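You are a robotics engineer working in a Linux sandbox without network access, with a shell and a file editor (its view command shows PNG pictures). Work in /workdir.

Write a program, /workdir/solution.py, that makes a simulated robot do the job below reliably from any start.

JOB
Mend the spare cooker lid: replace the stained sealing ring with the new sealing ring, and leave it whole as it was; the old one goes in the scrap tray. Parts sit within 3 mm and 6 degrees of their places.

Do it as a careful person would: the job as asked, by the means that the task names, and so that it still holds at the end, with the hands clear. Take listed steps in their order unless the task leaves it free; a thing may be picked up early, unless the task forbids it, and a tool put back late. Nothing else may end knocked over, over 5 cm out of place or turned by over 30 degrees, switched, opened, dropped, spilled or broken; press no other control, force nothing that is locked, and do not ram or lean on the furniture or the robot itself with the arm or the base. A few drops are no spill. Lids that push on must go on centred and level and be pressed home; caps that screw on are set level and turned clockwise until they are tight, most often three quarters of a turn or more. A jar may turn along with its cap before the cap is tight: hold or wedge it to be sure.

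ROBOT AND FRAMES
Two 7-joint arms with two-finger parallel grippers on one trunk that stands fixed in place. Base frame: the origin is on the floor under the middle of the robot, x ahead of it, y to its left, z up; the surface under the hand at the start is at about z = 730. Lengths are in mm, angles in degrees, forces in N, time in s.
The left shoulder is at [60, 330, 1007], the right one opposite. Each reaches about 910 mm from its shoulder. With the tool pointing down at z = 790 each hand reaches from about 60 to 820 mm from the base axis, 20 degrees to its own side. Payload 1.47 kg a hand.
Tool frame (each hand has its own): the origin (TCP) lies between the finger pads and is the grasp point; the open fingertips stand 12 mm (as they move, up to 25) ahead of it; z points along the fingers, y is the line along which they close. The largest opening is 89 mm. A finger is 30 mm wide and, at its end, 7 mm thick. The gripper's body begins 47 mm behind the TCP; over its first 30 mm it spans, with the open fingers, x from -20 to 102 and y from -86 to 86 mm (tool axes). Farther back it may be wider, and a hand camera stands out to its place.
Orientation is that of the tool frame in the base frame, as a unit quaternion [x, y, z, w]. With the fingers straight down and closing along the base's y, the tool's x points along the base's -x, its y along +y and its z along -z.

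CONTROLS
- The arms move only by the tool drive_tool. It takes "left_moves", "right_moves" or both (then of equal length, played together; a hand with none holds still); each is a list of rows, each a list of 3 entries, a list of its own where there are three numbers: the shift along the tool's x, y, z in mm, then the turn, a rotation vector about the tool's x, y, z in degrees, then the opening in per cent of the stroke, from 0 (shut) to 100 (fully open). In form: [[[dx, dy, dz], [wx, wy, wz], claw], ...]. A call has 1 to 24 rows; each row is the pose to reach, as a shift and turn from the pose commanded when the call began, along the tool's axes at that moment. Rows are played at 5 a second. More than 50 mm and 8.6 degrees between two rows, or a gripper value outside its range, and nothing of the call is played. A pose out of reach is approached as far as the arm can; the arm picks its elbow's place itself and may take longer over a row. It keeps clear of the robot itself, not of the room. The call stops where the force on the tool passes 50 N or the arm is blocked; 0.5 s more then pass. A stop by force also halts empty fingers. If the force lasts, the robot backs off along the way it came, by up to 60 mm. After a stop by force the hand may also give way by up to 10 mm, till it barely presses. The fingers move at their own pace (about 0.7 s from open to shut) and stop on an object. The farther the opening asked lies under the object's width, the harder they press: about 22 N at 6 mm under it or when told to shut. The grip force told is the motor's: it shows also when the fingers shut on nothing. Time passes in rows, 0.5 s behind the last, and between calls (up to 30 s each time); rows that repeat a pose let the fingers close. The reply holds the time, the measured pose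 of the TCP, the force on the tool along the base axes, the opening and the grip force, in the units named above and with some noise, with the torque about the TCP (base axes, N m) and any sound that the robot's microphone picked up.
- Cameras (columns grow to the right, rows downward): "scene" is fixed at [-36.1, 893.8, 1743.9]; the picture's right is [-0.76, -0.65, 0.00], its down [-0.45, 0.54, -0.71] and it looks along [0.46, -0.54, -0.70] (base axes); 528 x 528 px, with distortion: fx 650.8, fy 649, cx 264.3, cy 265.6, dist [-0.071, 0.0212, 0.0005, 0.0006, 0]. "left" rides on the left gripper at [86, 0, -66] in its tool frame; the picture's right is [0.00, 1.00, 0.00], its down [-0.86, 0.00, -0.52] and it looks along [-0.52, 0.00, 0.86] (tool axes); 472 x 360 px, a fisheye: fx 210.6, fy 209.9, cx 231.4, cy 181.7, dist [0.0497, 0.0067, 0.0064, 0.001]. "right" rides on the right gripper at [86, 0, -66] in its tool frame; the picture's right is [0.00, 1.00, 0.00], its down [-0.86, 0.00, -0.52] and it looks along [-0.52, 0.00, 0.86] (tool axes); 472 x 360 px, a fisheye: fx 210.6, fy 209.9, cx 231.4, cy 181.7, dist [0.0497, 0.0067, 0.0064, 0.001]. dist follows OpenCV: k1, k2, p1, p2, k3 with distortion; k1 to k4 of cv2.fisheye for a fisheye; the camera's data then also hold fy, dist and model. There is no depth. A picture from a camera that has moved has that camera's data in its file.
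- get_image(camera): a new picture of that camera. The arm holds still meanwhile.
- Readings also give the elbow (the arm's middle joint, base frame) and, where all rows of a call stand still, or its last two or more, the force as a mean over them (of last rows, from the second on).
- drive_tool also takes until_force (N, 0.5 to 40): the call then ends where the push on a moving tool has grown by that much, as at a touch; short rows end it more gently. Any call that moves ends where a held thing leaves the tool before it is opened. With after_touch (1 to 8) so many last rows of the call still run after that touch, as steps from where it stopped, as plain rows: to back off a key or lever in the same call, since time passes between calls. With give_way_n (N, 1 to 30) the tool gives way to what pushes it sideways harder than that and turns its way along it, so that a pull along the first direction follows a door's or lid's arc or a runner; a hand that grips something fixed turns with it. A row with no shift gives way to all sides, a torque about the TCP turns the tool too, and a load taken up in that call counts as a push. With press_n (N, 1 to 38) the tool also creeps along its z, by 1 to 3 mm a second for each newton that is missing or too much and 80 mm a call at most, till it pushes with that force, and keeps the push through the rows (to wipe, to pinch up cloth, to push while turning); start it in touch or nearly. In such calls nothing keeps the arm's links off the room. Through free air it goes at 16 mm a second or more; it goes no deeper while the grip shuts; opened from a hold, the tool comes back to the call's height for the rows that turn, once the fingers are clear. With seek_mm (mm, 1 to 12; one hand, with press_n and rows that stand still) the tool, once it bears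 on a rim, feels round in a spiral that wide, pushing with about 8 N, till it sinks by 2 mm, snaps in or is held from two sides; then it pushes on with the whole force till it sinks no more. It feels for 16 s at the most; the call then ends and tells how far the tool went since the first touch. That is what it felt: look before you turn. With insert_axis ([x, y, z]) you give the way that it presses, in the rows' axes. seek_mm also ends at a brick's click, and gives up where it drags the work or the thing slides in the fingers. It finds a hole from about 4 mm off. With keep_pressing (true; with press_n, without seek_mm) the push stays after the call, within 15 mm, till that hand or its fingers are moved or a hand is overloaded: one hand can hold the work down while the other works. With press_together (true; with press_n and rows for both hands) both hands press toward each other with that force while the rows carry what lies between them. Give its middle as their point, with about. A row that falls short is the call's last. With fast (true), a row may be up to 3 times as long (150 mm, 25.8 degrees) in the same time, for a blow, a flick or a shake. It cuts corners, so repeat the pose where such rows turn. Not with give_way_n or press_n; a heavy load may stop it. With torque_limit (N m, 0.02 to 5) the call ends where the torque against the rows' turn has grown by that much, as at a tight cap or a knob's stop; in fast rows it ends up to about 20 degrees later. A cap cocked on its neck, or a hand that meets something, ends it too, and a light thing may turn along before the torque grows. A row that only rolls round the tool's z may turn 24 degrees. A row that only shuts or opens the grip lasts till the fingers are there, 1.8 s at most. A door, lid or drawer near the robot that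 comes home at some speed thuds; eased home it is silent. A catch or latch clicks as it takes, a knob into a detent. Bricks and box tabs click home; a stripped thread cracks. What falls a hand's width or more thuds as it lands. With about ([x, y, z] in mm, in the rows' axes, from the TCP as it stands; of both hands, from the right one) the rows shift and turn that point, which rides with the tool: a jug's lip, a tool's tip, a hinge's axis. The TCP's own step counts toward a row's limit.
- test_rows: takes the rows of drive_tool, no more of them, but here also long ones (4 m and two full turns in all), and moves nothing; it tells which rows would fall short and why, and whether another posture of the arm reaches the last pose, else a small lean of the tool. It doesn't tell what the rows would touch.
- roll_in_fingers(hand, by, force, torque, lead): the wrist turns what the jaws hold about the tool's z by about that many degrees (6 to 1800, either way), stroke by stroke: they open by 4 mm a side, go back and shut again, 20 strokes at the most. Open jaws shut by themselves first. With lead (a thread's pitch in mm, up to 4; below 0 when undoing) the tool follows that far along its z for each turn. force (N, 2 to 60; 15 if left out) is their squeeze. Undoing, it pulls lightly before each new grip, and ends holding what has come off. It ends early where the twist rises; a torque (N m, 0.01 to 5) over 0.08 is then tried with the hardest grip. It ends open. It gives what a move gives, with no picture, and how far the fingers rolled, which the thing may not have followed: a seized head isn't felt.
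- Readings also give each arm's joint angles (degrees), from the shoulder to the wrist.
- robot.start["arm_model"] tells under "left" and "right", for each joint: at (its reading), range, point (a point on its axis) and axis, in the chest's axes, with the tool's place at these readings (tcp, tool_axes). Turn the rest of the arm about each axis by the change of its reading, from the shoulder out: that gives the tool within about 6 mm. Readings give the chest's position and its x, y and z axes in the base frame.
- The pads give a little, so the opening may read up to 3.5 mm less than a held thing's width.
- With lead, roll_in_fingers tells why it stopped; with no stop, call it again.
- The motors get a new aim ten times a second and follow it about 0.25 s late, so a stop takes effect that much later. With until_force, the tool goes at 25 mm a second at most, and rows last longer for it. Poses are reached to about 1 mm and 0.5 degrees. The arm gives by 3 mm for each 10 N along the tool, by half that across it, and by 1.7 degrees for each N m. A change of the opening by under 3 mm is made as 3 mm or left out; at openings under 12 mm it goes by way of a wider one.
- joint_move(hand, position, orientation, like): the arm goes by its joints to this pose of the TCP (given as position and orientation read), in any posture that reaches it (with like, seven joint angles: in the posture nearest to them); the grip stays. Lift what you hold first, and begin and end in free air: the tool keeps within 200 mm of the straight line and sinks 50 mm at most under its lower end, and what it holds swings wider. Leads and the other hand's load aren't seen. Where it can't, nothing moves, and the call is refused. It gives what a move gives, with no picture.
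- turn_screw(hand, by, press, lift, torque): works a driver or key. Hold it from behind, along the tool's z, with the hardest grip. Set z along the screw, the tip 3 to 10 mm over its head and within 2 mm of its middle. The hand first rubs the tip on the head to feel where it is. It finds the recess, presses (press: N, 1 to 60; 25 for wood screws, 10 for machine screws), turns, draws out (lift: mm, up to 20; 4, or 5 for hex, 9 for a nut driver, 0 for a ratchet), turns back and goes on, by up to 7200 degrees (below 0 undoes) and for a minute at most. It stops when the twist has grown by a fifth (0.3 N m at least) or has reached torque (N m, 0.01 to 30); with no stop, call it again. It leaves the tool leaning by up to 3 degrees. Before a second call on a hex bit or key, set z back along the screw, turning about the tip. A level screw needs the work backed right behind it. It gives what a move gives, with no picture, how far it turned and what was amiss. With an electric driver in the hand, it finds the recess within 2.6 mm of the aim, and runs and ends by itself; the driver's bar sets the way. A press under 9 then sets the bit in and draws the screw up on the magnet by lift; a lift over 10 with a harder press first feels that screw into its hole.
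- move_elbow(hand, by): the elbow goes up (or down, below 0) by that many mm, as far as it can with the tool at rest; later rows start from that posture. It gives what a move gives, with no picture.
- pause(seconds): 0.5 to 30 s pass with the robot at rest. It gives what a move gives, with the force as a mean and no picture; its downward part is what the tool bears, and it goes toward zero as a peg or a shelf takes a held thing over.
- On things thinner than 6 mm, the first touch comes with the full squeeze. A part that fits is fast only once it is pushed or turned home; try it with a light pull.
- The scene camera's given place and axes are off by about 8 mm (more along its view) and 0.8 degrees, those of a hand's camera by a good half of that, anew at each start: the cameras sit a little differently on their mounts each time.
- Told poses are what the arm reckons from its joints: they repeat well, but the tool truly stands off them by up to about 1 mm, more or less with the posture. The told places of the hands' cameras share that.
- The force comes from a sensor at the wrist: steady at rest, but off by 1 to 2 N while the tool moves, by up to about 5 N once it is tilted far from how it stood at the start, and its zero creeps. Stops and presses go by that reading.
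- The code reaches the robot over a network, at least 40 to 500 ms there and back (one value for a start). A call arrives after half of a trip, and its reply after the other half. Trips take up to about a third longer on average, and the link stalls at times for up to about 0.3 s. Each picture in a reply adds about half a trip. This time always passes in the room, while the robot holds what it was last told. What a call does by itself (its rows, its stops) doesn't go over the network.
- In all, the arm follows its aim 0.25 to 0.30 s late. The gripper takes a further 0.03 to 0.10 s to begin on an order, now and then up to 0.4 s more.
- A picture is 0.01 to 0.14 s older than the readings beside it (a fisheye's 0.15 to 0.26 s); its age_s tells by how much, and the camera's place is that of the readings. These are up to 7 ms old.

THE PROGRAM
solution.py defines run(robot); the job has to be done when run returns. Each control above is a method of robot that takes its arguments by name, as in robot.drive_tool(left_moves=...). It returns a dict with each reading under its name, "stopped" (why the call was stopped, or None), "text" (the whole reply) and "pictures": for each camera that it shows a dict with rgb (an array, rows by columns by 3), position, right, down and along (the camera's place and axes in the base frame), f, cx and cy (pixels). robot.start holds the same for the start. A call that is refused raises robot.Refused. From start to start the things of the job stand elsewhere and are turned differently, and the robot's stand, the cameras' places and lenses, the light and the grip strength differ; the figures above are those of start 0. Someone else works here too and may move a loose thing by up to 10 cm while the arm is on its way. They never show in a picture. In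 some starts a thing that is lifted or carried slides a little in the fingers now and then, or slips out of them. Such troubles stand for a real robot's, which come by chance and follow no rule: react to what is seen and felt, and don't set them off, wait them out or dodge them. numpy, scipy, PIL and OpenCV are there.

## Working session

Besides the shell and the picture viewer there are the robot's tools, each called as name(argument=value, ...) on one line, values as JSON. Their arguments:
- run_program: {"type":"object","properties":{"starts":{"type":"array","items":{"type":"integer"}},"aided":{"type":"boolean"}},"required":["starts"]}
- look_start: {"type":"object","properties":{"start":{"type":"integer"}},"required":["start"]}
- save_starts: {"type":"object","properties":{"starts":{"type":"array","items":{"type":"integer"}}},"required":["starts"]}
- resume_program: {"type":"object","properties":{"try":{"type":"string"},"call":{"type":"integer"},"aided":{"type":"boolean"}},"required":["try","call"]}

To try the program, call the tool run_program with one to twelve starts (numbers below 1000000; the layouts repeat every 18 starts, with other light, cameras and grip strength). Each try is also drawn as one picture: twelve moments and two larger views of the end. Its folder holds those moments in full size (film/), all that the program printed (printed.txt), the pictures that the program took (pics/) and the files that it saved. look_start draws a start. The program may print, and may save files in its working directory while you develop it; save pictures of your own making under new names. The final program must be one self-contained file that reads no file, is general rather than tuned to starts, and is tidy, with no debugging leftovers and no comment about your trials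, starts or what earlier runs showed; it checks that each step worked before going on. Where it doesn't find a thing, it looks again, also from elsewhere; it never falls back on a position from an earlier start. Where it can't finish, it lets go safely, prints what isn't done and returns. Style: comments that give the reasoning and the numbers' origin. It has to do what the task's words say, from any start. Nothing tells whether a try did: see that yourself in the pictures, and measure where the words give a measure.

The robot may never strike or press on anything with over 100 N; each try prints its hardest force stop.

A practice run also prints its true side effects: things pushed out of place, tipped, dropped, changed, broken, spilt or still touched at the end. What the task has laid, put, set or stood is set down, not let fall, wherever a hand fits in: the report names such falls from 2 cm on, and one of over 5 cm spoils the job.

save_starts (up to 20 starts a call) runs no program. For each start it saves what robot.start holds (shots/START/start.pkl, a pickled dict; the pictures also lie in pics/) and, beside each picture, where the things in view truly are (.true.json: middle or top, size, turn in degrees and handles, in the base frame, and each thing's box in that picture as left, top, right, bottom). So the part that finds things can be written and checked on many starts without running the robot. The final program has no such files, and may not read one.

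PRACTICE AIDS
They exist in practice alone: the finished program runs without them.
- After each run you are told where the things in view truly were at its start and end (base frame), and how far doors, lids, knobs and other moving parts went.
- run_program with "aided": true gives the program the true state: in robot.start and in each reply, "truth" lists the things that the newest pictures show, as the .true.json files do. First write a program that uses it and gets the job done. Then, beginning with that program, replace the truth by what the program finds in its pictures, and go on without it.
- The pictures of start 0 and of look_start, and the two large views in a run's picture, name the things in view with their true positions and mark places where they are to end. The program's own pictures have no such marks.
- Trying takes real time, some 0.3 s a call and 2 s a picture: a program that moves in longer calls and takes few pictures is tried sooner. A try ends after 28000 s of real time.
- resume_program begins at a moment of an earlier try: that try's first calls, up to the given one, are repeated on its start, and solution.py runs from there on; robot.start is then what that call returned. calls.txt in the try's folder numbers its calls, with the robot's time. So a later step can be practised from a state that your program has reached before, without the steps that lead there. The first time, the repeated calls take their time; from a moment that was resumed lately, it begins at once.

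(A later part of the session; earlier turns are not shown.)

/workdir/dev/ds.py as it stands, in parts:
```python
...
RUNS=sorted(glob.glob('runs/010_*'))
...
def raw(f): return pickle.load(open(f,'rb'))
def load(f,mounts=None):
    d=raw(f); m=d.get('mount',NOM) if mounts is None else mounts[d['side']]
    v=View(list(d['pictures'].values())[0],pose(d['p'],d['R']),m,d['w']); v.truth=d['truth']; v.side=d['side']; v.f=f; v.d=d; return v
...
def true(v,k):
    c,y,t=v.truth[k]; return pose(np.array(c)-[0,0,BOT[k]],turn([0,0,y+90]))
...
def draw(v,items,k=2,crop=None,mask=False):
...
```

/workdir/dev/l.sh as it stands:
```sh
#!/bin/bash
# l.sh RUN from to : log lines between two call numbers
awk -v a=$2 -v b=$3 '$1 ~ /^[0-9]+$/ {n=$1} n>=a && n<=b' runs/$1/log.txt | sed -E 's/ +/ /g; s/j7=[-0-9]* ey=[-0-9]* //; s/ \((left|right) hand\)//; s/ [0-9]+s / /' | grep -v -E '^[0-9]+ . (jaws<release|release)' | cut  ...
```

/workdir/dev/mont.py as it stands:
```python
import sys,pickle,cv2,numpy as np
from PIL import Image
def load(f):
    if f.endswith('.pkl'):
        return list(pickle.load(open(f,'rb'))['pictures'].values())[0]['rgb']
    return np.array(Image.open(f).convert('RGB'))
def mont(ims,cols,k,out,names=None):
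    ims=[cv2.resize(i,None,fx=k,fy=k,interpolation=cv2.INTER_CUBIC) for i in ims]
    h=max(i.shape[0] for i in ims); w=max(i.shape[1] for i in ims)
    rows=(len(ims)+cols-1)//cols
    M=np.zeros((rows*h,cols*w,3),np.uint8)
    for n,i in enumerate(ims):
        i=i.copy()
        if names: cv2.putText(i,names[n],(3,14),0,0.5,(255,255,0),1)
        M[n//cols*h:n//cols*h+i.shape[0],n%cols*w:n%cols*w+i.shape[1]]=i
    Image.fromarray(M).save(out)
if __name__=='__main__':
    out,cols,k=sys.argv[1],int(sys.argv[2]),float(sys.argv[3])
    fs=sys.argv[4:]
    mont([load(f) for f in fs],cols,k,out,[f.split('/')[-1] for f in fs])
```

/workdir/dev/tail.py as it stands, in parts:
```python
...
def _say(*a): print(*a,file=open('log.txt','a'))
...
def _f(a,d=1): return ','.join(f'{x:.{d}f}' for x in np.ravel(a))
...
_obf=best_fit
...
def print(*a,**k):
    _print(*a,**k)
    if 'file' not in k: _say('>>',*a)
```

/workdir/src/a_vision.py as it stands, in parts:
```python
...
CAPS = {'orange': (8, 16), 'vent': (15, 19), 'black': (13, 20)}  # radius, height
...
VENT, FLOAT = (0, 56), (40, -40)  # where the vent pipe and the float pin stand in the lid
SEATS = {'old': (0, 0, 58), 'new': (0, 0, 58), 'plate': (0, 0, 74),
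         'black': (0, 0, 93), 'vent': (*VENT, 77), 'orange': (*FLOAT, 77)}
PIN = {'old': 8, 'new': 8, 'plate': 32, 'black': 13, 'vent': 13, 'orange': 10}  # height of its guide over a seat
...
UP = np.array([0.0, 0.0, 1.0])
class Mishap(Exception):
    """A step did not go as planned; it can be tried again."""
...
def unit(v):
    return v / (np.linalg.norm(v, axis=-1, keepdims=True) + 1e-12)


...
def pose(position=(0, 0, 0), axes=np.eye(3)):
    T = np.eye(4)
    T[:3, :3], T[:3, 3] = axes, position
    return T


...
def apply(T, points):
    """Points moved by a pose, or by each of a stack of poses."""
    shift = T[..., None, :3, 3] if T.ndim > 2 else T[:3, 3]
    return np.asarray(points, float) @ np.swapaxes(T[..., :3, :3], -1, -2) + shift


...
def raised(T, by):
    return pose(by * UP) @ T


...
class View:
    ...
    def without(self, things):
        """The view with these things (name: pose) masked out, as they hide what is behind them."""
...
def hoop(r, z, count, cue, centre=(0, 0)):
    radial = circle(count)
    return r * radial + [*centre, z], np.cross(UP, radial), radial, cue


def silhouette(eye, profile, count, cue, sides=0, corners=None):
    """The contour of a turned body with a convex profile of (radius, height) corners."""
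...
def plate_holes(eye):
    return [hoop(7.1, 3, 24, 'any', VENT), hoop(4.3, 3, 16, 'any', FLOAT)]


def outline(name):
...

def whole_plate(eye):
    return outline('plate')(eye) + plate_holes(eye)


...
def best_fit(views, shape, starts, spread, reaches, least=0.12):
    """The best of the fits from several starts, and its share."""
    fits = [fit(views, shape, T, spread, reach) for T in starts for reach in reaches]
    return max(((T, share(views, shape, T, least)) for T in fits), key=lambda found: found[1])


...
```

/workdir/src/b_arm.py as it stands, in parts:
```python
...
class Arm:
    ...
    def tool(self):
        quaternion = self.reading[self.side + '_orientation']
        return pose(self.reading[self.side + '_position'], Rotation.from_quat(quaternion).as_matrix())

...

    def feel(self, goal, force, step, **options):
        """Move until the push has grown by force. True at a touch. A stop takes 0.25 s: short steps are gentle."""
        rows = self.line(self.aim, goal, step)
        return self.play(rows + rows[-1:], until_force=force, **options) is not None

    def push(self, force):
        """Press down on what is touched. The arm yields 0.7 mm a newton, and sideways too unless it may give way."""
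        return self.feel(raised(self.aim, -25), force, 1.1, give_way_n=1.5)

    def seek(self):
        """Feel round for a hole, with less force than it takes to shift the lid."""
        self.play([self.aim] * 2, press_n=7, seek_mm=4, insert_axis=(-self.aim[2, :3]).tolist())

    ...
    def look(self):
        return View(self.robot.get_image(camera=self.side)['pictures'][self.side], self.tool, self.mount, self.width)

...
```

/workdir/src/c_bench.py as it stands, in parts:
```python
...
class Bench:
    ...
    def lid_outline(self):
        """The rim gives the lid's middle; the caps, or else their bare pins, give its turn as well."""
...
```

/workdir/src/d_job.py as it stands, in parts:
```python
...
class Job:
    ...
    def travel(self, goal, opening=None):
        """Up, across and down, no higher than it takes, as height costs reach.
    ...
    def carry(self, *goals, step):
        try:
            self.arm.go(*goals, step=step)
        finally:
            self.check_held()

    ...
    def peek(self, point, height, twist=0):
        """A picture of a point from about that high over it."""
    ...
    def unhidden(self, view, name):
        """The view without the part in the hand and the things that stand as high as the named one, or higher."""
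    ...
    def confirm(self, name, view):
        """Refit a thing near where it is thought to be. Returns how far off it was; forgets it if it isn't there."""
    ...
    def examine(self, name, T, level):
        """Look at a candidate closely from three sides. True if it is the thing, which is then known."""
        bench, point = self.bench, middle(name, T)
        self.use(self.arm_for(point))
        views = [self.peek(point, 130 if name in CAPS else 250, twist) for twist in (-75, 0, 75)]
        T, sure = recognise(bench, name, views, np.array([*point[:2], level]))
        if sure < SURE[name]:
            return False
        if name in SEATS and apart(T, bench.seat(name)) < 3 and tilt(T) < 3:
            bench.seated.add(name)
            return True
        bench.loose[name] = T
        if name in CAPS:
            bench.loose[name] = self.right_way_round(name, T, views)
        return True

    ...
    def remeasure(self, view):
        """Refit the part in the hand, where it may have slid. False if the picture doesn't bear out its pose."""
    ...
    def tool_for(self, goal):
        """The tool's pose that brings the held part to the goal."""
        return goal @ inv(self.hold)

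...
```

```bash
        bench, arm = self.bench, self.arm if self.held else self.arm_for(self.bench.loose['lid'][:3, 3])
        kept = [(bench.free_spot('plate', arm), 94)] if name != 'plate' and 'plate' in bench.seated else []
        return spins(bench.free_spot(name, arm, kept if 'old' in bench.seated else ()))

    def put_aside(self):
        """Set the part in the hand on the table, so that it can be taken anew."""
        T, goals = self.arm.aim @ self.hold, self.parking(self.held)
        if self.held in CAPS and tilt(T) > 20:  # a fallen cap goes down as it hangs
            drop = apply(T, lumps(self.held)[0])[:, 2].min() - T[2, 3]
            goals = [(raised(S, -drop) @ pose(axes=T[:3, :3]), 0) for S, _ in goals]
        tools = np.array([self.tool_for(S) for S, _ in goals])
        costs = self.arm.strain(tools) + [cost for _, cost in goals]
        costs += np.minimum(self.cramp(tools, WIDTH[self.held] + 9, self.held), 20)
        self.set_down(goals[costs.argmin()][0])

    # --- The steps ------------------------------------------------------------------------------------------------
    def lay_out(self, name):
        """See that a part lies level on the table, the right way up."""
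        for _ in range(8):
            self.find(name)
            T = self.bench.things()[name]
            if tilt(T) < 1 and T[2, 3] < self.bench.table + 1:
                return
            fallen = name in CAPS and tilt(T) > 45
            self.set_down(self.take(name, tipping_moves(self.bench, name) if fallen else moves(name, self.parking(name))))
        raise GiveUp(f'the {TITLES[name]} could not be set upright')

    def take_off(self, name):
        if name in CAPS and name not in self.tops:
            self.use(self.arm_for(self.bench.loose['lid'][:3, 3]))
            self.tops[name] = self.arm, self.feel_top(name)
        self.lay_out(name)

    def scrap(self, name):
        self.find('tray')
        self.set_down(self.take(name, moves(name, spins(raised(self.bench.loose['tray'], 4)))), holder='tray')

    def put_on(self, name):
        if name not in self.bench.seated:
            self.lay_out(name)
            self.fit_on(name)
        if not (self.is_clicked(name) if name in CAPS else self.is_seated(name)):
            self.lay_out(name)
            raise Mishap('it was not home')

    def fit_on(self, name):
        """Bring a part over its seat, look at both in one picture, and feel it down."""
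        bench = self.bench
        if name not in CAPS:  # a big part hides the lid once it is held over it
            self.use(self.plan(name, *self.seating(name))[0])
            self.inspect_lid()
        place = inv(bench.loose['lid']) @ self.take(name, self.seating(name))
        arm = self.arm
        self.travel(raised(self.tool_for(bench.loose['lid'] @ place), PIN[name] + (10 if name == 'plate' else 22)))
        view = arm.look()
        if not self.remeasure(view):
            raise Mishap('it has slid in the hand')
        if name != 'plate':
            self.confirm('lid', view)
        home = self.tool_for(bench.loose['lid'] @ place)
        self.carry(raised(home, PIN[name] + 8), raised(home, PIN[name] + 4), step=6)
        arm.feel(raised(home, -5), 2, 1.2)
        self.check_held()
        if arm.tool[2, 3] - home[2, 3] > 4 and name not in RINGS:
            arm.seek()
            self.check_held()
        if arm.tool[2, 3] - home[2, 3] > 4:
            self.carry(raised(arm.aim, home[2, 3] + PIN[name] + 18 - arm.aim[2, 3]), step=4)
            raise Mishap('it did not go down on its seat')
        if name in CAPS:
            arm.push(16)  # the catches take at 10 to 14 N; at about 20 a cap slides in the pads
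        bench.seated.add(name)
        self.release()

    def seating(self, name):
        seat = self.bench.seat(name)
        return moves(name, [(seat, 0)] if name == 'plate' else spins(seat))

    def is_clicked(self, name):
        """A cap is home when it stands as low as it first did; one that rests on its catch is over 1 mm higher."""
        arm, top = self.tops[name]
        self.use(arm)
        return any(abs(self.feel_top(name, force) - top + 0.4) < 1 for force in (0, 18, 26))

    def is_seated(self, name):
        """A ring or plate that hangs on something looks larger on that side, and so off the lid's middle."""
        self.use(self.arm or self.arm_for(self.bench.loose['lid'][:3, 3]))
        view, seat = self.inspect_lid(), self.bench.seat(name)
        shape = ring_top(name) if name in RINGS else lambda eye: [hoop(94.2, 3, 120, 'metal')]
        T, sure = best_fit([view], shape, [seat], FLAT, [4])
        if sure < SURE[name] or apart(T, seat) > 2.8:  # the task allows 3
            self.bench.seated.discard(name)
            self.last_seen[name] = seat[:3, 3]
            self.search(name)
        return name in self.bench.seated

    def finish(self, name):
        self.use(self.arm_for(self.bench.loose[name][:3, 3]))
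        self.inspect_lid()
        self.retire()

    def persist(self, step, name=None):
        """Do a step; after a mishap, free the hand, find what is missing and begin it anew."""
        title = TITLES.get(name, 'survey')
        for _ in range(8):
            try:
                if self.held:
                    self.put_aside()
                if name is None:
                    return step()
                self.find('lid', name)
                return step(name)
            except Mishap as mishap:
                print(f'{title}: {mishap}; trying again')
        raise GiveUp(f'the {title} kept going wrong')

    def leave(self):
        """Let go of what is held, on the table, and take the hand away."""
        for action in (self.put_aside, self.retire) if self.held else (self.retire,) if self.arm else ():
            try:
                action()
            except (Mishap, GiveUp) as trouble:
                print('While leaving off:', trouble)


def run(robot):
    job = Job(robot)
    steps = [('find the lid', job.survey, None)]
    steps += [(f'take off the {TITLES[name]}', job.take_off, name) for name in ('orange', 'vent', 'black', 'plate')]
    steps += [('scrap the stained ring', job.scrap, 'old')]
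    steps += [(f'put on the {TITLES[name]}', job.put_on, name) for name in ('new', 'plate', 'black', 'vent', 'orange')]
    steps += [('look the lid over', job.finish, 'lid')]
    for index, (_, step, name) in enumerate(steps):
        try:
            job.persist(step, name)
        except GiveUp as reason:
            job.leave()
            print(f'Stopped, as {reason}. Not done:', ', '.join(words for words, _, _ in steps[index:]))
            return
    print('The lid has its new ring and is whole again; the stained ring is in the scrap tray.')
E
python3 - <<'E'
p='/workdir/dev/tail.py'; s=open(p).read()
s=s.replace("""_wrap(Job,'recognise',lambda s,r,k,*a:r[1]>.3 and _say('   recognise',k,f'q={r[1]:.2f}',_err(k,r[0])))""","""_orec=recognise
def recognise(b,k,views,g):
    r=_orec(b,k,views,g)
    if r[1]>.3 or len(views)>1: _say('   recognise',k,len(views),f'q={r[1]:.2f}',_err(k,r[0]))
    return r
_ohol=hollowness
def hollowness(*a): r=_ohol(*a); _say(f'   hollow {r:.2f}'); return r
_obf=best_fit
def best_fit(*a): r=_obf(*a); _Q[0]=r[1]; _Q[1:]=[r[0]]; return r
_wrap(Job,'is_seated',lambda s,r,k:_say('   seated',k,r,f'q={_Q[0]:.2f}',_f(_Q[1][:3,3]-s.bench.seat(k)[:3,3])))""")
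s=s.replace("_say('   top',k,f'{r:.2f}')","_say('   top',k,f'{r:.2f}',f'proud={r-s.tops[k][1]:.2f}' if k in s.tops else '')")
s=s.replace("'persist','do','run'","'persist','lay_out','find','<genexpr>','run'")
open(p,'w').write(s)
E
sed -i "s/ | grep -v -E '>> (new|plate) seated|>> (black|vent|orange) top -?0\\\\.\[0-3\]'/ | grep -v 'The lid has'/; s/|False|/|False|proud=-?(0.[4-9]|[1-9])|/" dev/sum.sh; cat dev/sum.sh; dev/build.sh tail; python3 -m pyflakes solution.py 2>/dev/null | head
```

```text
#!/bin/bash
# notable lines of runs
for r in "$@"; do echo "== $r"; grep -n -E '^>>|^   !|False|proud=-?(0.[4-9]|[1-9])|reach|thud|seek|elbow|blocked|leant|left the tool' runs/$r/log.txt | grep -v 'The lid has' | sed -E 's/ +/ /g' | cut -c1-${W:-170} | head -${N:-14}; done
1476 solution.py
```

run_program(starts=[1,7,15,19], aided=true)

```text
start 1: the program ran to its end; ended at 423 s after 212 calls; force stops 0; side effects: none; picture: runs/018_start1/film.png
truly, at the start (base frame, mm): new sealing ring middle [689.0, 219.0, 738.0], turned -68.0 degrees; liner plate middle [700.0, -60.0, 814.0], turned -90.0 degrees; liner retaining cap middle [700.0, -60.0, 833.0], turned -90.0 degrees; vent shield middle [700.0, -4.0, 817.0], turned -90.0 degrees; float valve cap middle [740.0, -100.0, 815.0], turned -90.0 degrees; stained sealing ring middle [700.0, -60.0, 796.0], turned -90.0 degrees; scrap top [640.0, -350.0, 734.0], turned -98.0 degrees; spare cooker lid middle [700.0, -60.0, 787.0], turned -90.0 degrees; scrap tray middle [640.0, -350.0, 740.0], turned -98.0 degrees
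truly, at the end (base frame, mm): new sealing ring middle [701.0, -59.0, 796.0], turned -67.0 degrees; liner plate middle [701.0, -58.0, 814.0], turned -90.0 degrees; liner retaining cap middle [701.0, -59.0, 833.0], turned -90.0 degrees; vent shield middle [701.0, -3.0, 817.0], turned -80.0 degrees; float valve cap middle [742.0, -99.0, 815.0], turned -87.0 degrees; stained sealing ring middle [640.0, -349.0, 742.0], turned -97.0 degrees; scrap top [640.0, -350.0, 734.0], turned -98.0 degrees
The lid has its new ring and is whole again; the stained ring is in the scrap tray.

start 7: the program ran to its end; ended at 151 s after 72 calls; force stops 0; side effects: none; picture: runs/018_start7/film.png
truly, at the start (base frame, mm): new sealing ring middle [655.0, 289.0, 738.0], turned -82.0 degrees; liner plate middle [650.0, -10.0, 814.0], turned -90.0 degrees; liner retaining cap middle [650.0, -10.0, 833.0], turned -90.0 degrees; vent shield middle [650.0, 46.0, 817.0], turned -90.0 degrees; float valve cap middle [690.0, -50.0, 815.0], turned -90.0 degrees; stained sealing ring middle [650.0, -10.0, 796.0], turned -90.0 degrees; scrap top [610.0, -276.0, 734.0], turned -86.0 degrees; spare cooker lid middle [650.0, -10.0, 787.0], turned -90.0 degrees
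truly, at the end (base frame, mm): new sealing ring middle [655.0, 289.0, 738.0], turned -82.0 degrees; liner plate middle [650.0, -10.0, 814.0], turned -90.0 degrees; liner retaining cap middle [650.0, -10.0, 833.0], turned -90.0 degrees; vent shield middle [650.0, 46.0, 817.0], turned -90.0 degrees; float valve cap middle [690.0, -50.0, 815.0], turned -90.0 degrees; stained sealing ring middle [650.0, -10.0, 796.0], turned -90.0 degrees; scrap top [610.0, -276.0, 734.0], turned -86.0 degrees
Stopped, as the lid is nowhere to be seen. Not done: find the lid, take off the float valve cap, take off the vent shield, take off the retaining cap, take off the liner plate, scrap the stained ring, put on the new ring, put on the liner plate, put on the retaining cap, put on the vent shield, put on the float valve cap, look the lid over

start 15: the program ran to its end; ended at 121 s after 63 calls; force stops 0; side effects: none; picture: runs/018_start15/film.png
truly, at the start (base frame, mm): new sealing ring middle [614.0, 411.0, 738.0], turned 104.0 degrees; liner plate middle [700.0, 90.0, 814.0], turned -90.0 degrees; liner retaining cap middle [700.0, 90.0, 833.0], turned -90.0 degrees; vent shield middle [700.0, 146.0, 817.0], turned -90.0 degrees; float valve cap middle [740.0, 50.0, 815.0], turned -90.0 degrees; stained sealing ring middle [700.0, 90.0, 796.0], turned -90.0 degrees; scrap top [712.0, -200.0, 734.0], turned -80.0 degrees; spare cooker lid middle [700.0, 90.0, 787.0], turned -90.0 degrees; scrap tray middle [712.0, -200.0, 740.0], turned -80.0 degrees
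truly, at the end (base frame, mm): new sealing ring middle [614.0, 411.0, 738.0], turned 104.0 degrees; liner plate middle [700.0, 90.0, 814.0], turned -90.0 degrees; liner retaining cap middle [700.0, 90.0, 833.0], turned -90.0 degrees; vent shield middle [700.0, 146.0, 817.0], turned -90.0 degrees; float valve cap middle [740.0, 50.0, 815.0], turned -90.0 degrees; stained sealing ring middle [700.0, 90.0, 796.0], turned -90.0 degrees; scrap top [712.0, -200.0, 734.0], turned -80.0 degrees
Stopped, as the lid is nowhere to be seen. Not done: find the lid, take off the float valve cap, take off the vent shield, take off the retaining cap, take off the liner plate, scrap the stained ring, put on the new ring, put on the liner plate, put on the retaining cap, put on the vent shield, put on the float valve cap, look the lid over

start 19: the program ran to its end; ended at 441 s after 228 calls; force stops 0; side effects: none; picture: runs/018_start19/film.png
truly, at the start (base frame, mm): new sealing ring middle [689.0, 219.0, 738.0], turned -68.0 degrees; liner plate middle [700.0, -60.0, 814.0], turned -90.0 degrees; liner retaining cap middle [700.0, -60.0, 833.0], turned -90.0 degrees; vent shield middle [700.0, -4.0, 817.0], turned -90.0 degrees; float valve cap middle [740.0, -100.0, 815.0], turned -90.0 degrees; stained sealing ring middle [700.0, -60.0, 796.0], turned -90.0 degrees; scrap top [640.0, -350.0, 734.0], turned -98.0 degrees; spare cooker lid middle [700.0, -60.0, 787.0], turned -90.0 degrees; scrap tray middle [640.0, -350.0, 740.0], turned -98.0 degrees
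truly, at the end (base frame, mm): new sealing ring middle [701.0, -61.0, 796.0], turned -69.0 degrees; liner plate middle [700.0, -60.0, 814.0], turned -90.0 degrees; liner retaining cap middle [700.0, -60.0, 833.0], turned -90.0 degrees; vent shield middle [700.0, -4.0, 817.0], turned -88.0 degrees; float valve cap middle [740.0, -100.0, 815.0], turned -90.0 degrees; stained sealing ring middle [641.0, -352.0, 742.0], turned -98.0 degrees; scrap top [640.0, -350.0, 734.0], turned -98.0 degrees
new ring: it is not in the hand; trying again
The lid has its new ring and is whole again; the stained ring is in the scrap tray.
```

```bash
cd /workdir; grep -E 'recognise lid' runs/018_start7/log.txt | head -12; grep -E 'recognise lid' runs/018_start15/log.txt | head -8; dev/sum.sh 018_start1 018_start19; grep -E 'push' runs/018_start1/log.txt | cut -c1-200; grep -E 'plan (vent|orange)' runs/018_start1/log.txt;  ls runs/018_start7/*.pkl | head
```

```text
   recognise lid 1 q=0.46 err=6.1,-16.5,0.0 dyaw=0.0 tilt=0.0/0
   recognise lid 1 q=0.49 err=-11.9,-10.3,0.0 dyaw=6.2 tilt=0.0/0
   recognise lid 1 q=0.89 err=-5.1,-4.5,0.0 dyaw=-0.1 tilt=0.0/0
   recognise lid 3 q=0.31 err=-3.6,-1.7,0.0 dyaw=-2.4 tilt=0.0/0
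   recognise lid 1 q=0.95 err=-5.8,-3.7,0.0 dyaw=-0.1 tilt=0.0/0
   recognise lid 3 q=0.31 err=-3.0,-1.4,0.0 dyaw=-2.6 tilt=0.0/0
   recognise lid 1 q=0.84 err=-1.4,8.1,0.0 dyaw=-0.6 tilt=0.0/0
   recognise lid 3 q=0.41 err=8.6,1.9,0.0 dyaw=-1.1 tilt=0.0/0
   recognise lid 1 q=0.45 err=15.9,9.5,0.0 dyaw=-26.1 tilt=0.0/0
   recognise lid 3 q=0.33 err=1.7,-3.2,0.0 dyaw=0.1 tilt=0.0/0
   recognise lid 1 q=0.59 err=-3.2,16.6,0.0 dyaw=14.0 tilt=0.0/0
   recognise lid 1 q=0.37 err=-438.9,-152.2,0.0 dyaw=0.2 tilt=0.0/0
   recognise lid 1 q=0.40 err=4.1,-1.1,0.0 dyaw=0.0 tilt=0.0/0
   recognise lid 1 q=0.59 err=1.9,2.8,0.0 dyaw=-15.9 tilt=0.0/0
   recognise lid 1 q=0.87 err=-3.7,-3.3,0.0 dyaw=-0.1 tilt=0.0/0
   recognise lid 3 q=0.46 err=-4.0,-3.1,0.0 dyaw=-0.1 tilt=0.0/0
   recognise lid 1 q=0.92 err=-3.3,-3.0,0.0 dyaw=-0.4 tilt=0.0/0
   recognise lid 3 q=0.44 err=-3.6,-3.6,0.0 dyaw=-0.1 tilt=0.0/0
   recognise lid 1 q=0.69 err=-0.0,0.9,0.0 dyaw=-0.0 tilt=0.0/0
   recognise lid 1 q=0.69 err=-0.0,0.8,0.0 dyaw=-0.0 tilt=0.0/0
== 018_start1
250:180 360s r seek<fit_on p=699.3,-5.3,839.5 f=-0.7,-0.2,1.8 w=29.1 t=12 j7=-11 ey=-240 row 2 (right hand): it sank and bears again, or is held from two sides the right 
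276:200 399s r seek<fit_on p=738.2,-101.0,840.1 f=-0.5,0.2,1.2 w=15.5 t=12 j7=-11 ey=-269 row 2 (right hand): it sank and bears again, or is held from two sides the right
== 018_start19
166:119 233s l travel<fit_on p=642.6,301.0,841.6 f=-0.2,-0.7,-0.5 w=0.0 t=0 j7=33 ey=321 row 4 (left hand): the held thing left the tool new:687,221,738/-69/0
167:>> new ring: it is not in the hand; trying again
161 320s r feel<push p=698.8,-61.9,854.5 f=0.4,0.6,1.1 w=25.7 t=9 j7=-4 ey=-259 row 16 (right hand): TOUCH heard: snap black:701,-61,833/-90/0
181 365s r feel<push p=698.6,-5.2,834.4 f=0.3,0.3,1.1 w=29.1 t=13 j7=-11 ey=-243 row 22 (right hand): TOUCH heard: snap vent:701,-3,817/-80/0
201 404s r feel<push p=737.8,-100.8,835.0 f=0.6,0.4,0.0 w=15.5 t=14 j7=-11 ey=-271 row 22 (right hand): TOUCH heard: snap black:701,-59,833/-90/0 orange:742,-99,816/-87/0 lid:701,-59,787/-90/0
   plan orange right twist=12>-9 lean=12 open=30 to=555,85,730
   plan vent right twist=24>7 lean=12 open=44 to=480,65,730
   plan vent right twist=-3>15 lean=12 open=44 to=700,-6,807
   plan orange right twist=-9>13 lean=12 open=30 to=742,-100,807
runs/018_start7/004_peek_search.pkl
runs/018_start7/006_peek_examine.pkl
runs/018_start7/008_peek_examine.pkl
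runs/018_start7/010_peek_examine.pkl
runs/018_start7/012_peek_search.pkl
runs/018_start7/014_peek_examine.pkl
runs/018_start7/016_peek_examine.pkl
runs/018_start7/018_peek_examine.pkl
runs/018_start7/022_peek_search.pkl
runs/018_start7/024_peek_examine.pkl
```

```bash
cd /workdir; dev/l.sh 018_start1 175 182 200; dev/l.sh 018_start1 196 201 200; dev/l.sh 018_start19 117 140 150
```

```text
175 pic take<fit_on<put_on 
 hold vent True q=0.65 -2.3,0.1,32.0 err=0.9,0.5,0.6 dyaw=0.6 tilt=0.0/0
176 r travel<fit_on p=695.8,-9.5,873.4 f=0.1,0.2,-0.2 w=30.1 t=12 vent:699,-7,851/-89/0
177 pic fit_on<put_on 
 hold vent True q=0.75 -2.0,0.1,32.0 err=0.5,0.5,0.4 dyaw=0.1 tilt=0.3/0
 confirm lid moved=0.2 q=0.94 err=0.1,-0.5,0.2 dyaw=0.9 tilt=0.0/0
178 r fit_on<put_on p=695.7,-9.2,855.7 f=0.0,0.2,0.0 w=30.1 t=12 vent:699,-6,834/-88/0
179 r feel<fit_on p=696.2,-8.2,848.0 f=0.9,0.8,-0.4 w=30.1 t=12 row 9: TOUCH vent:699,-5,826/-88/0
180 r seek<fit_on p=699.3,-5.3,839.5 f=-0.7,-0.2,1.8 w=29.1 t=12 row 2: it sank and bears again, or is held from two sides the right tool went since the first touch: [3.2, 3.0, -0.9] new:701,-59,796/-
181 r feel<push p=698.6,-5.2,834.4 f=0.3,0.3,1.1 w=29.1 t=13 row 22: TOUCH heard: snap vent:701,-3,817/-80/0
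182 r jaws<withdraw p=698.6,-5.3,834.3 f=0.2,0.1,0.0 w=39.7 t=13 
196 r travel<fit_on p=738.4,-103.1,870.4 f=0.2,0.2,0.1 w=13.9 t=12 orange:742,-101,847/-89/0
197 pic fit_on<put_on 
 hold orange True q=0.95 -2.8,0.1,32.3 err=-0.0,-0.1,-0.7 dyaw=0.6 tilt=0.1/0
 confirm lid moved=2.1 q=0.74 err=-1.0,-0.4,0.2 dyaw=1.2 tilt=0.0/0
198 r fit_on<put_on p=738.4,-100.9,853.0 f=0.3,0.2,0.2 w=15.5 t=12 orange:742,-99,829/-89/0
199 r feel<fit_on p=738.7,-100.8,846.6 f=-0.2,0.0,0.7 w=15.5 t=12 row 7: TOUCH orange:742,-99,823/-89/0
200 r seek<fit_on p=738.2,-101.0,840.1 f=-0.5,0.2,1.2 w=15.5 t=12 row 2: it sank and bears again, or is held from two sides the right tool went since the first touch: [-0.3, -0.1, -6.3] orange:742,-99
201 r feel<push p=737.8,-100.8,835.0 f=0.6,0.4,0.0 w=15.5 t=14 row 22: TOUCH heard: snap black:701,-59,833/-90/0 orange:742,-99,816/-87/0 lid:701,-59,787/-90/0
117 l take<fit_on p=642.5,301.3,776.5 f=-0.4,-0.1,-1.3 w=12.4 t=0 new:689,220,749/-68/0
118 pic take<fit_on<put_on new:689,220,750/-68/0 
 hold new True q=0.70 0.5,93.4,35.7 err=0.7,0.7,-1.1 dyaw=-22.0 tilt=0.6/0
119 l travel<fit_on p=642.6,301.0,841.6 f=-0.2,-0.7,-0.5 w=0.0 t=0 row 4: the held thing left the tool new:687,221,738/-69/0
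>> new ring: it is not in the hand; trying again
120 l travel<peek p=693.3,219.8,964.4 f=-0.3,-0.3,-0.3 w=88.8 t=0 
121 pic peek<search 
 recognise new 1 q=0.90 err=1.0,0.7,0.2 dyaw=-21.0 tilt=0.0/0
 recognise new 1 q=0.91 err=1.1,0.7,0.2 dyaw=-21.0 tilt=0.0/0
 recognise new 1 q=0.91 err=1.1,0.7,0.2 dyaw=-21.0 tilt=0.0/0
122 l travel<peek p=687.0,233.0,922.2 f=-0.3,-0.4,-0.2 w=88.8 t=0 
123 pic peek<examine<search 
124 l travel<peek p=677.5,223.6,922.4 f=-0.3,-0.1,-0.2 w=88.8 t=0 
125 pic peek<examine<search 
126 l travel<peek p=683.3,211.5,922.6 f=-0.2,-0.2,-0.3 w=88.8 t=0 
127 pic peek<examine<search 
 recognise new 3 q=0.89 err=0.7,0.7,0.2 dyaw=-21.0 tilt=0.0/0
 plan new left twist=33>57 lean=0 open=26 to=701,-60,788
128 l travel<peek p=657.7,-33.4,900.0 f=-0.5,-0.2,0.5 w=88.8 t=8 
129 pic peek<inspect_lid<fit_on 
 confirm lid moved=0.0 q=0.91 err=0.8,0.5,0.2 dyaw=0.1 tilt=0.0/0
 plan new left twist=33>58 lean=0 open=26 to=701,-59,788
130 l travel<take p=640.5,303.2,809.0 f=-0.1,-0.3,-0.1 w=25.5 t=0 
131 pic take<fit_on<put_on 
 confirm new moved=0.0 q=0.92 err=0.7,0.7,0.2 dyaw=-21.0 tilt=0.0/0
132 l take<fit_on p=640.7,303.0,786.8 f=-0.4,-0.3,-0.2 w=25.5 t=0 
133 l feel<take p=640.8,302.3,765.0 f=-0.3,-0.5,0.2 w=25.5 t=0 
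134 l jaws<take p=640.7,302.2,764.9 f=-0.2,-0.5,0.2 w=12.4 t=0 
135 l take<fit_on p=641.0,303.1,777.4 f=-0.2,-0.1,-0.5 w=12.4 t=0 new:687,222,750/-69/0
136 pic take<fit_on<put_on 
 hold new True q=0.72 0.4,93.5,35.1 err=0.7,0.2,0.3 dyaw=-21.0 tilt=0.5/0
137 l travel<fit_on p=655.2,21.3,853.3 f=-0.2,0.4,-0.7 w=12.4 t=0 new:701,-60,826/-69/0
138 l travel<fit_on p=655.3,21.1,854.2 f=-0.4,-0.4,-0.7 w=12.4 t=1 new:701,-60,826/-69/1
139 pic fit_on<put_on 
 hold new True q=0.75 0.2,93.5,35.3 err=0.7,0.1,0.4 dyaw=-20.9 tilt=0.4/1
 confirm lid moved=0.8 q=0.81 err=0.8,-0.3,0.2 dyaw=0.2 tilt=0.0/0
140 l fit_on<put_on p=654.3,21.2,835.5 f=-0.4,-0.1,-0.7 w=12.4 t=1 new:700,-60,807/-69/1
```

```bash
cd /workdir; cat > dev/t12.py <<'E'
exec(open('dev/ds.py').read())
ims=[]
for f in sys.argv[1:]:
    v=load(f); d=v.d; b=Bench(); b.loose={'lid':d['things']['lid']}; b.seated=d['seated']; k=d['held']
    sh=b.lid_outline(); vv=v.without({k:v.tool@d['hold']}); F,q=best_fit([vv],sh,[b.loose['lid']],[5,5,0,0,0,3],(4,12))
    c=(apply(F,SEATS[k])+[0,0,20],55)
    ims.append(np.vstack([draw(v,[],4,c),draw(vv,[(sh,F),(outline(k),v.tool@d['hold'])],4,c,True)]))
cv2.imwrite('v/a.png',np.hstack(ims)[...,::-1])
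E
python3 dev/t12.py runs/018_start1/{157,177,197}_fit_on*.pkl
```

```text
Traceback (most recent call last):
  File "/workdir/dev/t12.py", line 4, in <module>
    v=load(f); d=v.d; b=Bench(); b.loose={'lid':d['things']['lid']}; b.seated=d['seated']; k=d['held']
  File "<string>", line 10, in load
  File "<string>", line 8, in raw
FileNotFoundError: [Errno 2] No such file or directory: 'runs/018_start1/157_fit_on*.pkl'
```

View /workdir/v/a.png

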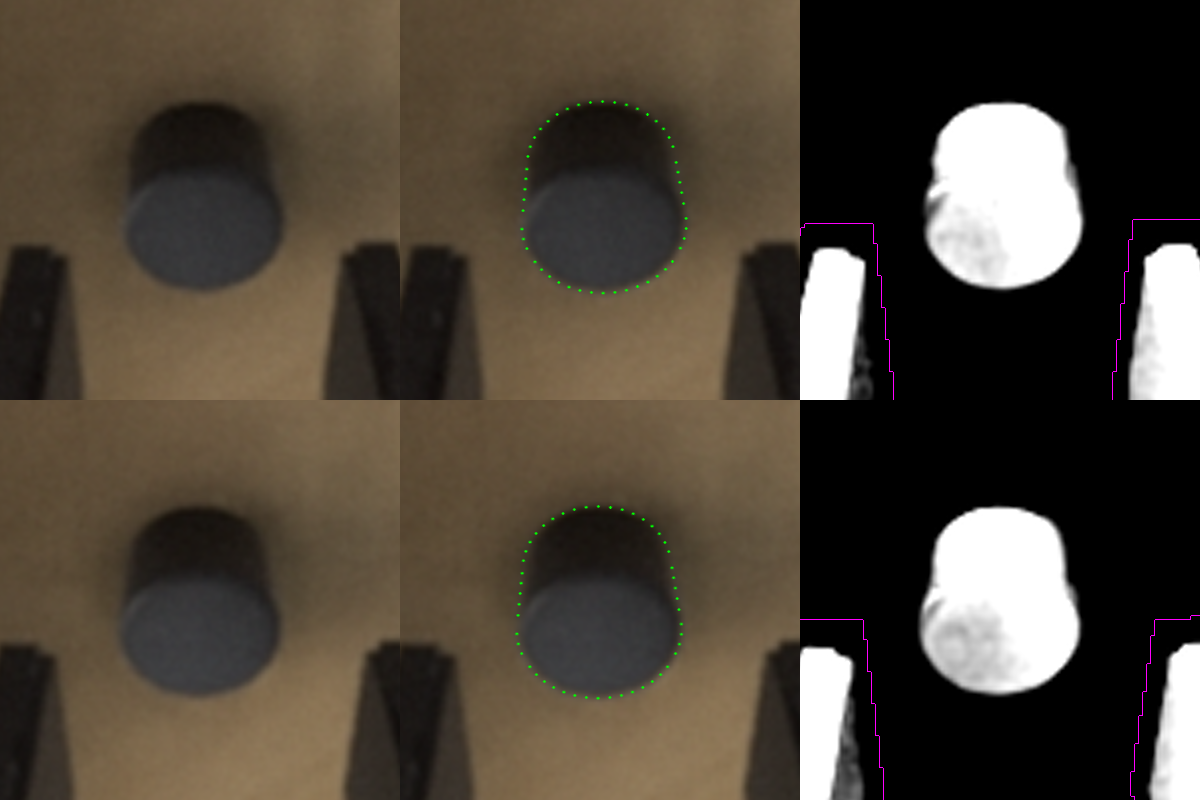

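```bash
cd /workdir; python3 dev/t12.py runs/018_start1/15?_fit_on*.pkl runs/018_start1/{177,197}_fit_on*.pkl
```

```text
(no output)
```

View /workdir/v/a.png

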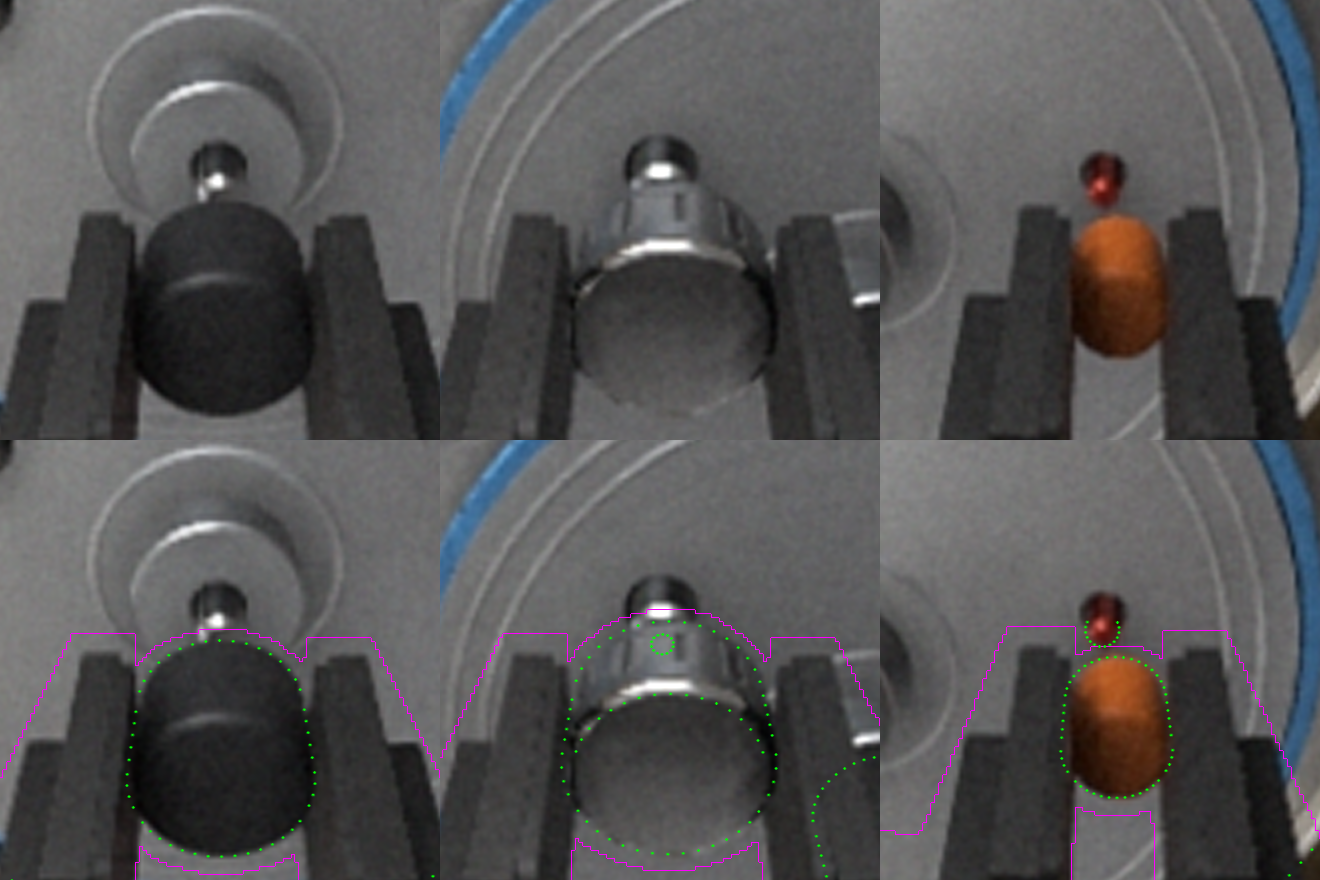

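```bash
cd /workdir; cat > dev/t13.py <<'E'
exec(open('dev/ds.py').read())
M=raw('dev/mounts.pkl')
def pipe(eye): return [silhouette(eye-[*VENT,0],[(0,77),(6,77),(6,90),(0,90)],28,'any',sides=3,corners=(2,))]
F={'rim':outline('lid'),'ball':float_ball,'bore':vent_bore,'pipetop':lambda e:[hoop(5.7,90,24,'any',VENT)],'pintop':lambda e:[hoop(3.7,106,18,'any')],
   'hubbore':lambda e:[hoop(5,93,16,'any')],'venthole':lambda e:plate_holes(e-[0,0,74])[:1] and [hoop(7.1,77,24,'any',VENT)]}
ims=[]
for pat in ('black_done','plate_pre','vent_done'):
  E={k:[] for k in F}
  for r in RUNS:
    fs=sorted(glob.glob(f'{r}/*{pat}.pkl'))
    if not fs: continue
    v=load(fs[0],M[r]); T=true(v,'lid')
    for k,sh in F.items():
        G,q=best_fit([v],sh,[T],[2,2,0,0,0,0],[3]); d=G[:3,3]-T[:3,3]; E[k].append([*d[:2],*(v.tool[:3,:3].T@d)[:2],q])
    if pat=='vent_done' and len(ims)<4: ims.append(np.vstack([np.hstack([draw(v,s,8,(apply(T,p),18)) for s in ([],[(F[a],T) for a in ('bore','pipetop','pintop','ball')])]) for p in ([*VENT,86],[*FLOAT,84])]))
    if pat=='black_done' and len(ims)<2: ims.append(np.vstack([np.hstack([draw(v,s,8,(apply(T,p),18)) for s in ([],[(F[a],T) for a in ('bore','pipetop','pintop','ball')])]) for p in ([0,0,102],[*VENT,86])]))
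  for k in F: e=np.array(E[k]); print(pat,k.ljust(9),'mean',e.mean(0),'sd',e.std(0))
cv2.imwrite('v/a.png',np.vstack([np.hstack(ims[:2]),np.hstack(ims[2:])])[...,::-1])
E
python3 dev/t13.py
```

```text
black_done rim       mean [-0.14 -0.07 -0.16 -0.01  0.03] sd [0.41 0.2  0.45 0.02 0.07]
black_done ball      mean [0. 0. 0. 0. 0.] sd [0. 0. 0. 0. 0.]
black_done bore      mean [0. 0. 0. 0. 0.] sd [0. 0. 0. 0. 0.]
black_done pipetop   mean [0. 0. 0. 0. 0.] sd [0. 0. 0. 0. 0.]
black_done pintop    mean [0. 0. 0. 0. 0.] sd [0. 0. 0. 0. 0.]
black_done hubbore   mean [0. 0. 0. 0. 0.] sd [0. 0. 0. 0. 0.]
black_done venthole  mean [0. 0. 0. 0. 0.] sd [0. 0. 0. 0. 0.]
plate_pre rim       mean [-0.13 -0.01 -0.21 -0.01  0.93] sd [0.56 0.35 0.48 0.42 0.03]
plate_pre ball      mean [ 0.06 -0.08 -0.    0.09  0.96] sd [0.69 0.42 0.63 0.5  0.08]
plate_pre bore      mean [ 0.16  0.11  0.2  -0.03  0.75] sd [0.41 0.2  0.36 0.28 0.36]
plate_pre pipetop   mean [ 0.37 -0.14  0.38  0.37  0.56] sd [1.05 0.48 0.95 0.56 0.23]
plate_pre pintop    mean [ 1.06  0.67  1.28 -0.21  0.69] sd [0.59 0.78 0.75 0.54 0.17]
plate_pre hubbore   mean [ 0.48  0.37  0.57 -0.25  0.81] sd [0.54 0.33 0.46 0.41 0.08]
plate_pre venthole  mean [ 0.41  0.22  0.53 -0.03  0.75] sd [0.43 0.52 0.39 0.48 0.16]
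vent_done rim       mean [ 0.73 -0.94  0.27  0.85  0.92] sd [1.41 1.02 1.68 0.91 0.19]
vent_done ball      mean [0. 0. 0. 0. 0.] sd [0. 0. 0. 0. 0.]
vent_done bore      mean [0. 0. 0. 0. 0.] sd [0. 0. 0. 0. 0.]
vent_done pipetop   mean [0. 0. 0. 0. 0.] sd [0. 0. 0. 0. 0.]
vent_done pintop    mean [0. 0. 0. 0. 0.] sd [0. 0. 0. 0. 0.]
vent_done hubbore   mean [0. 0. 0. 0. 0.] sd [0. 0. 0. 0. 0.]
vent_done venthole  mean [0. 0. 0. 0. 0.] sd [0. 0. 0. 0. 0.]
```

View /workdir/v/a.png

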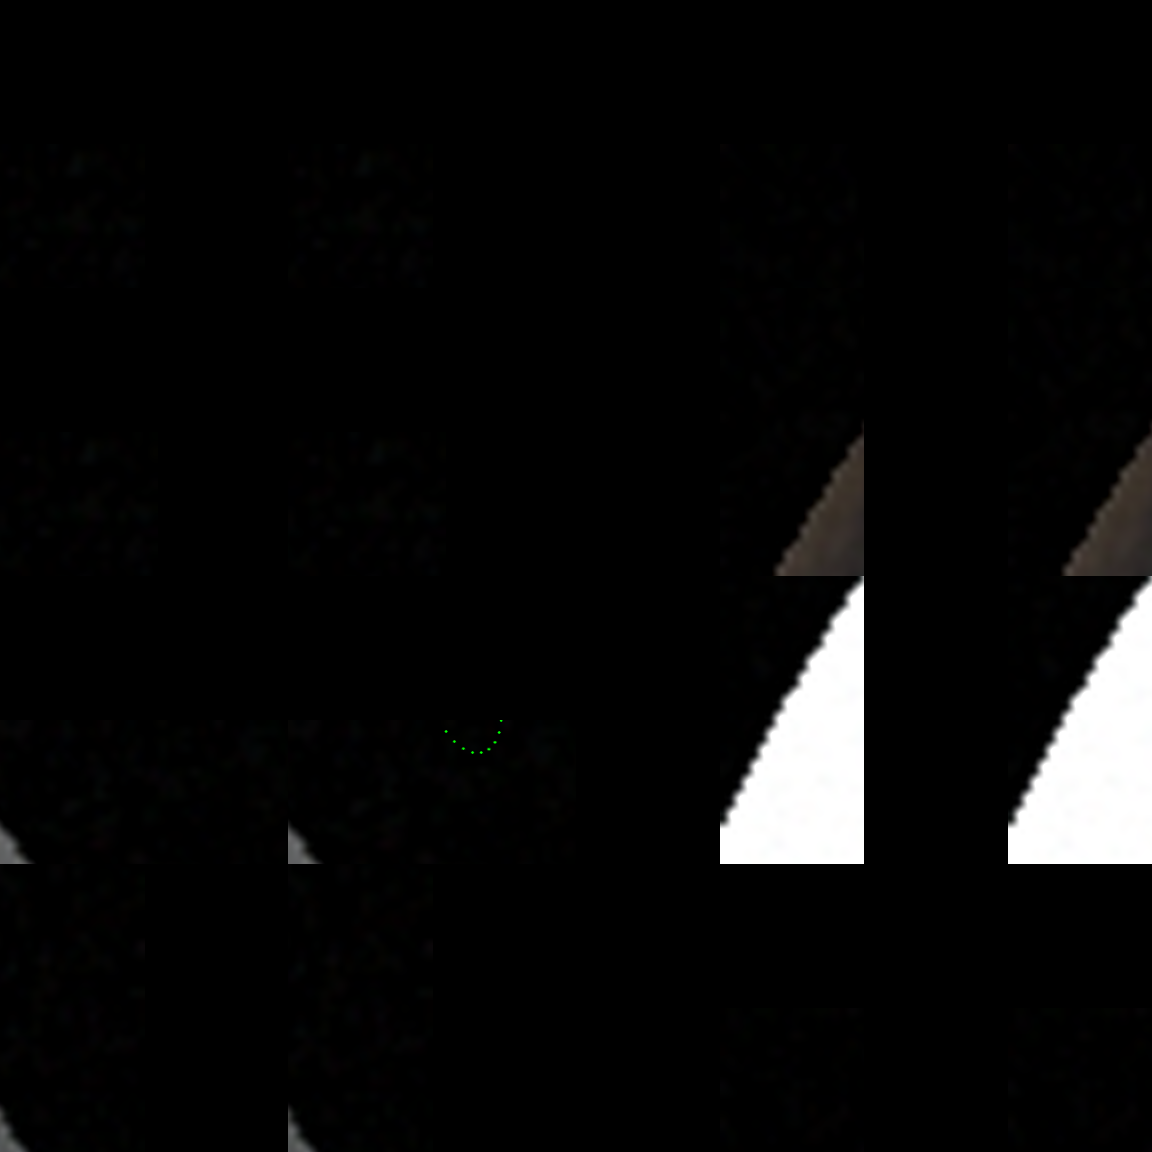

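```bash
cd /workdir; python3 - <<'E'
p='src/b_arm.py'; s=open(p).read()
old=s[s.index("    def push("):s.index("    def seek(")]
s=s.replace(old,'''    def push(self, force):
        """Press down on what is touched. The arm yields by 0.7 mm a newton, and by 0.29 of that outward."""
        inward = unit((self.shoulder - self.aim[:3, 3]) * [1, 1, 0])
        self.feel(pose(25 * (0.29 * inward - UP)) @ self.aim, force, 1.15)

''')
s=s.replace("def feel(self, goal, force, step, **options):","def feel(self, goal, force, step):").replace("until_force=force, **options)","until_force=force)")
open(p,'w').write(s)
p='src/d_job.py'; s=open(p).read()
s=s.replace('''        views = [self.peek(point, 130 if name in CAPS else 250, twist) for twist in (-75, 0, 75)]
''','''        twists = (0,) if name == 'lid' else (-75, 0, 75)  # views agree only once the lid has calibrated them
        views = [self.peek(point, 130 if name in CAPS else 250, twist) for twist in twists]
''')
old=s[s.index("        self.travel(raised(self.tool_for(bench.loose['lid'] @ place), PIN"):s.index("        self.carry(raised(home, PIN[name] + 8)")]
s=s.replace(old,'''        hover = raised(self.tool_for(bench.loose['lid'] @ place), PIN[name] + (10 if name == 'plate' else 20))
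        self.travel(hover @ pose([-16 * (name in CAPS), 0, 0]))  # a cap stands back, or it would hide its pin
        view = arm.look()
        if not self.remeasure(view):
            raise Mishap('it has slid in the hand')
        if name != 'plate':
            self.confirm('lid', view)
        lid = bench.loose['lid']
        if name in PIN_MARKS:  # the pin itself tells its place better than the lid's middle and turn do
            near, sure = best_fit([self.unhidden(view, 'lid')], PIN_MARKS[name], [lid], [1.2, 1.2, 0, 0, 0, 0], [3])
            lid = near if sure > 0.6 else lid
        home = self.tool_for(lid @ place)
''')
open(p,'w').write(s)
p='src/a_vision.py'; s=open(p).read()
s=s.replace('''def whole_plate(eye):''','''PIN_MARKS = {'orange': float_ball, 'vent': vent_bore}


def whole_plate(eye):''')
open(p,'w').write(s)
p='dev/tail.py'; s=open(p).read()
s=s.replace("def best_fit(*a): r=_obf(*a);","def best_fit(*a):\n    r=_obf(*a)\n    if a[1] in PIN_MARKS.values(): _say(f'   pin q={r[1]:.2f}',_f(r[0][:3,3]-a[2][0][:3,3]))\n   ")
open(p,'w').write(s)
E
dev/build.sh tail
```

```text
1489 solution.py
```

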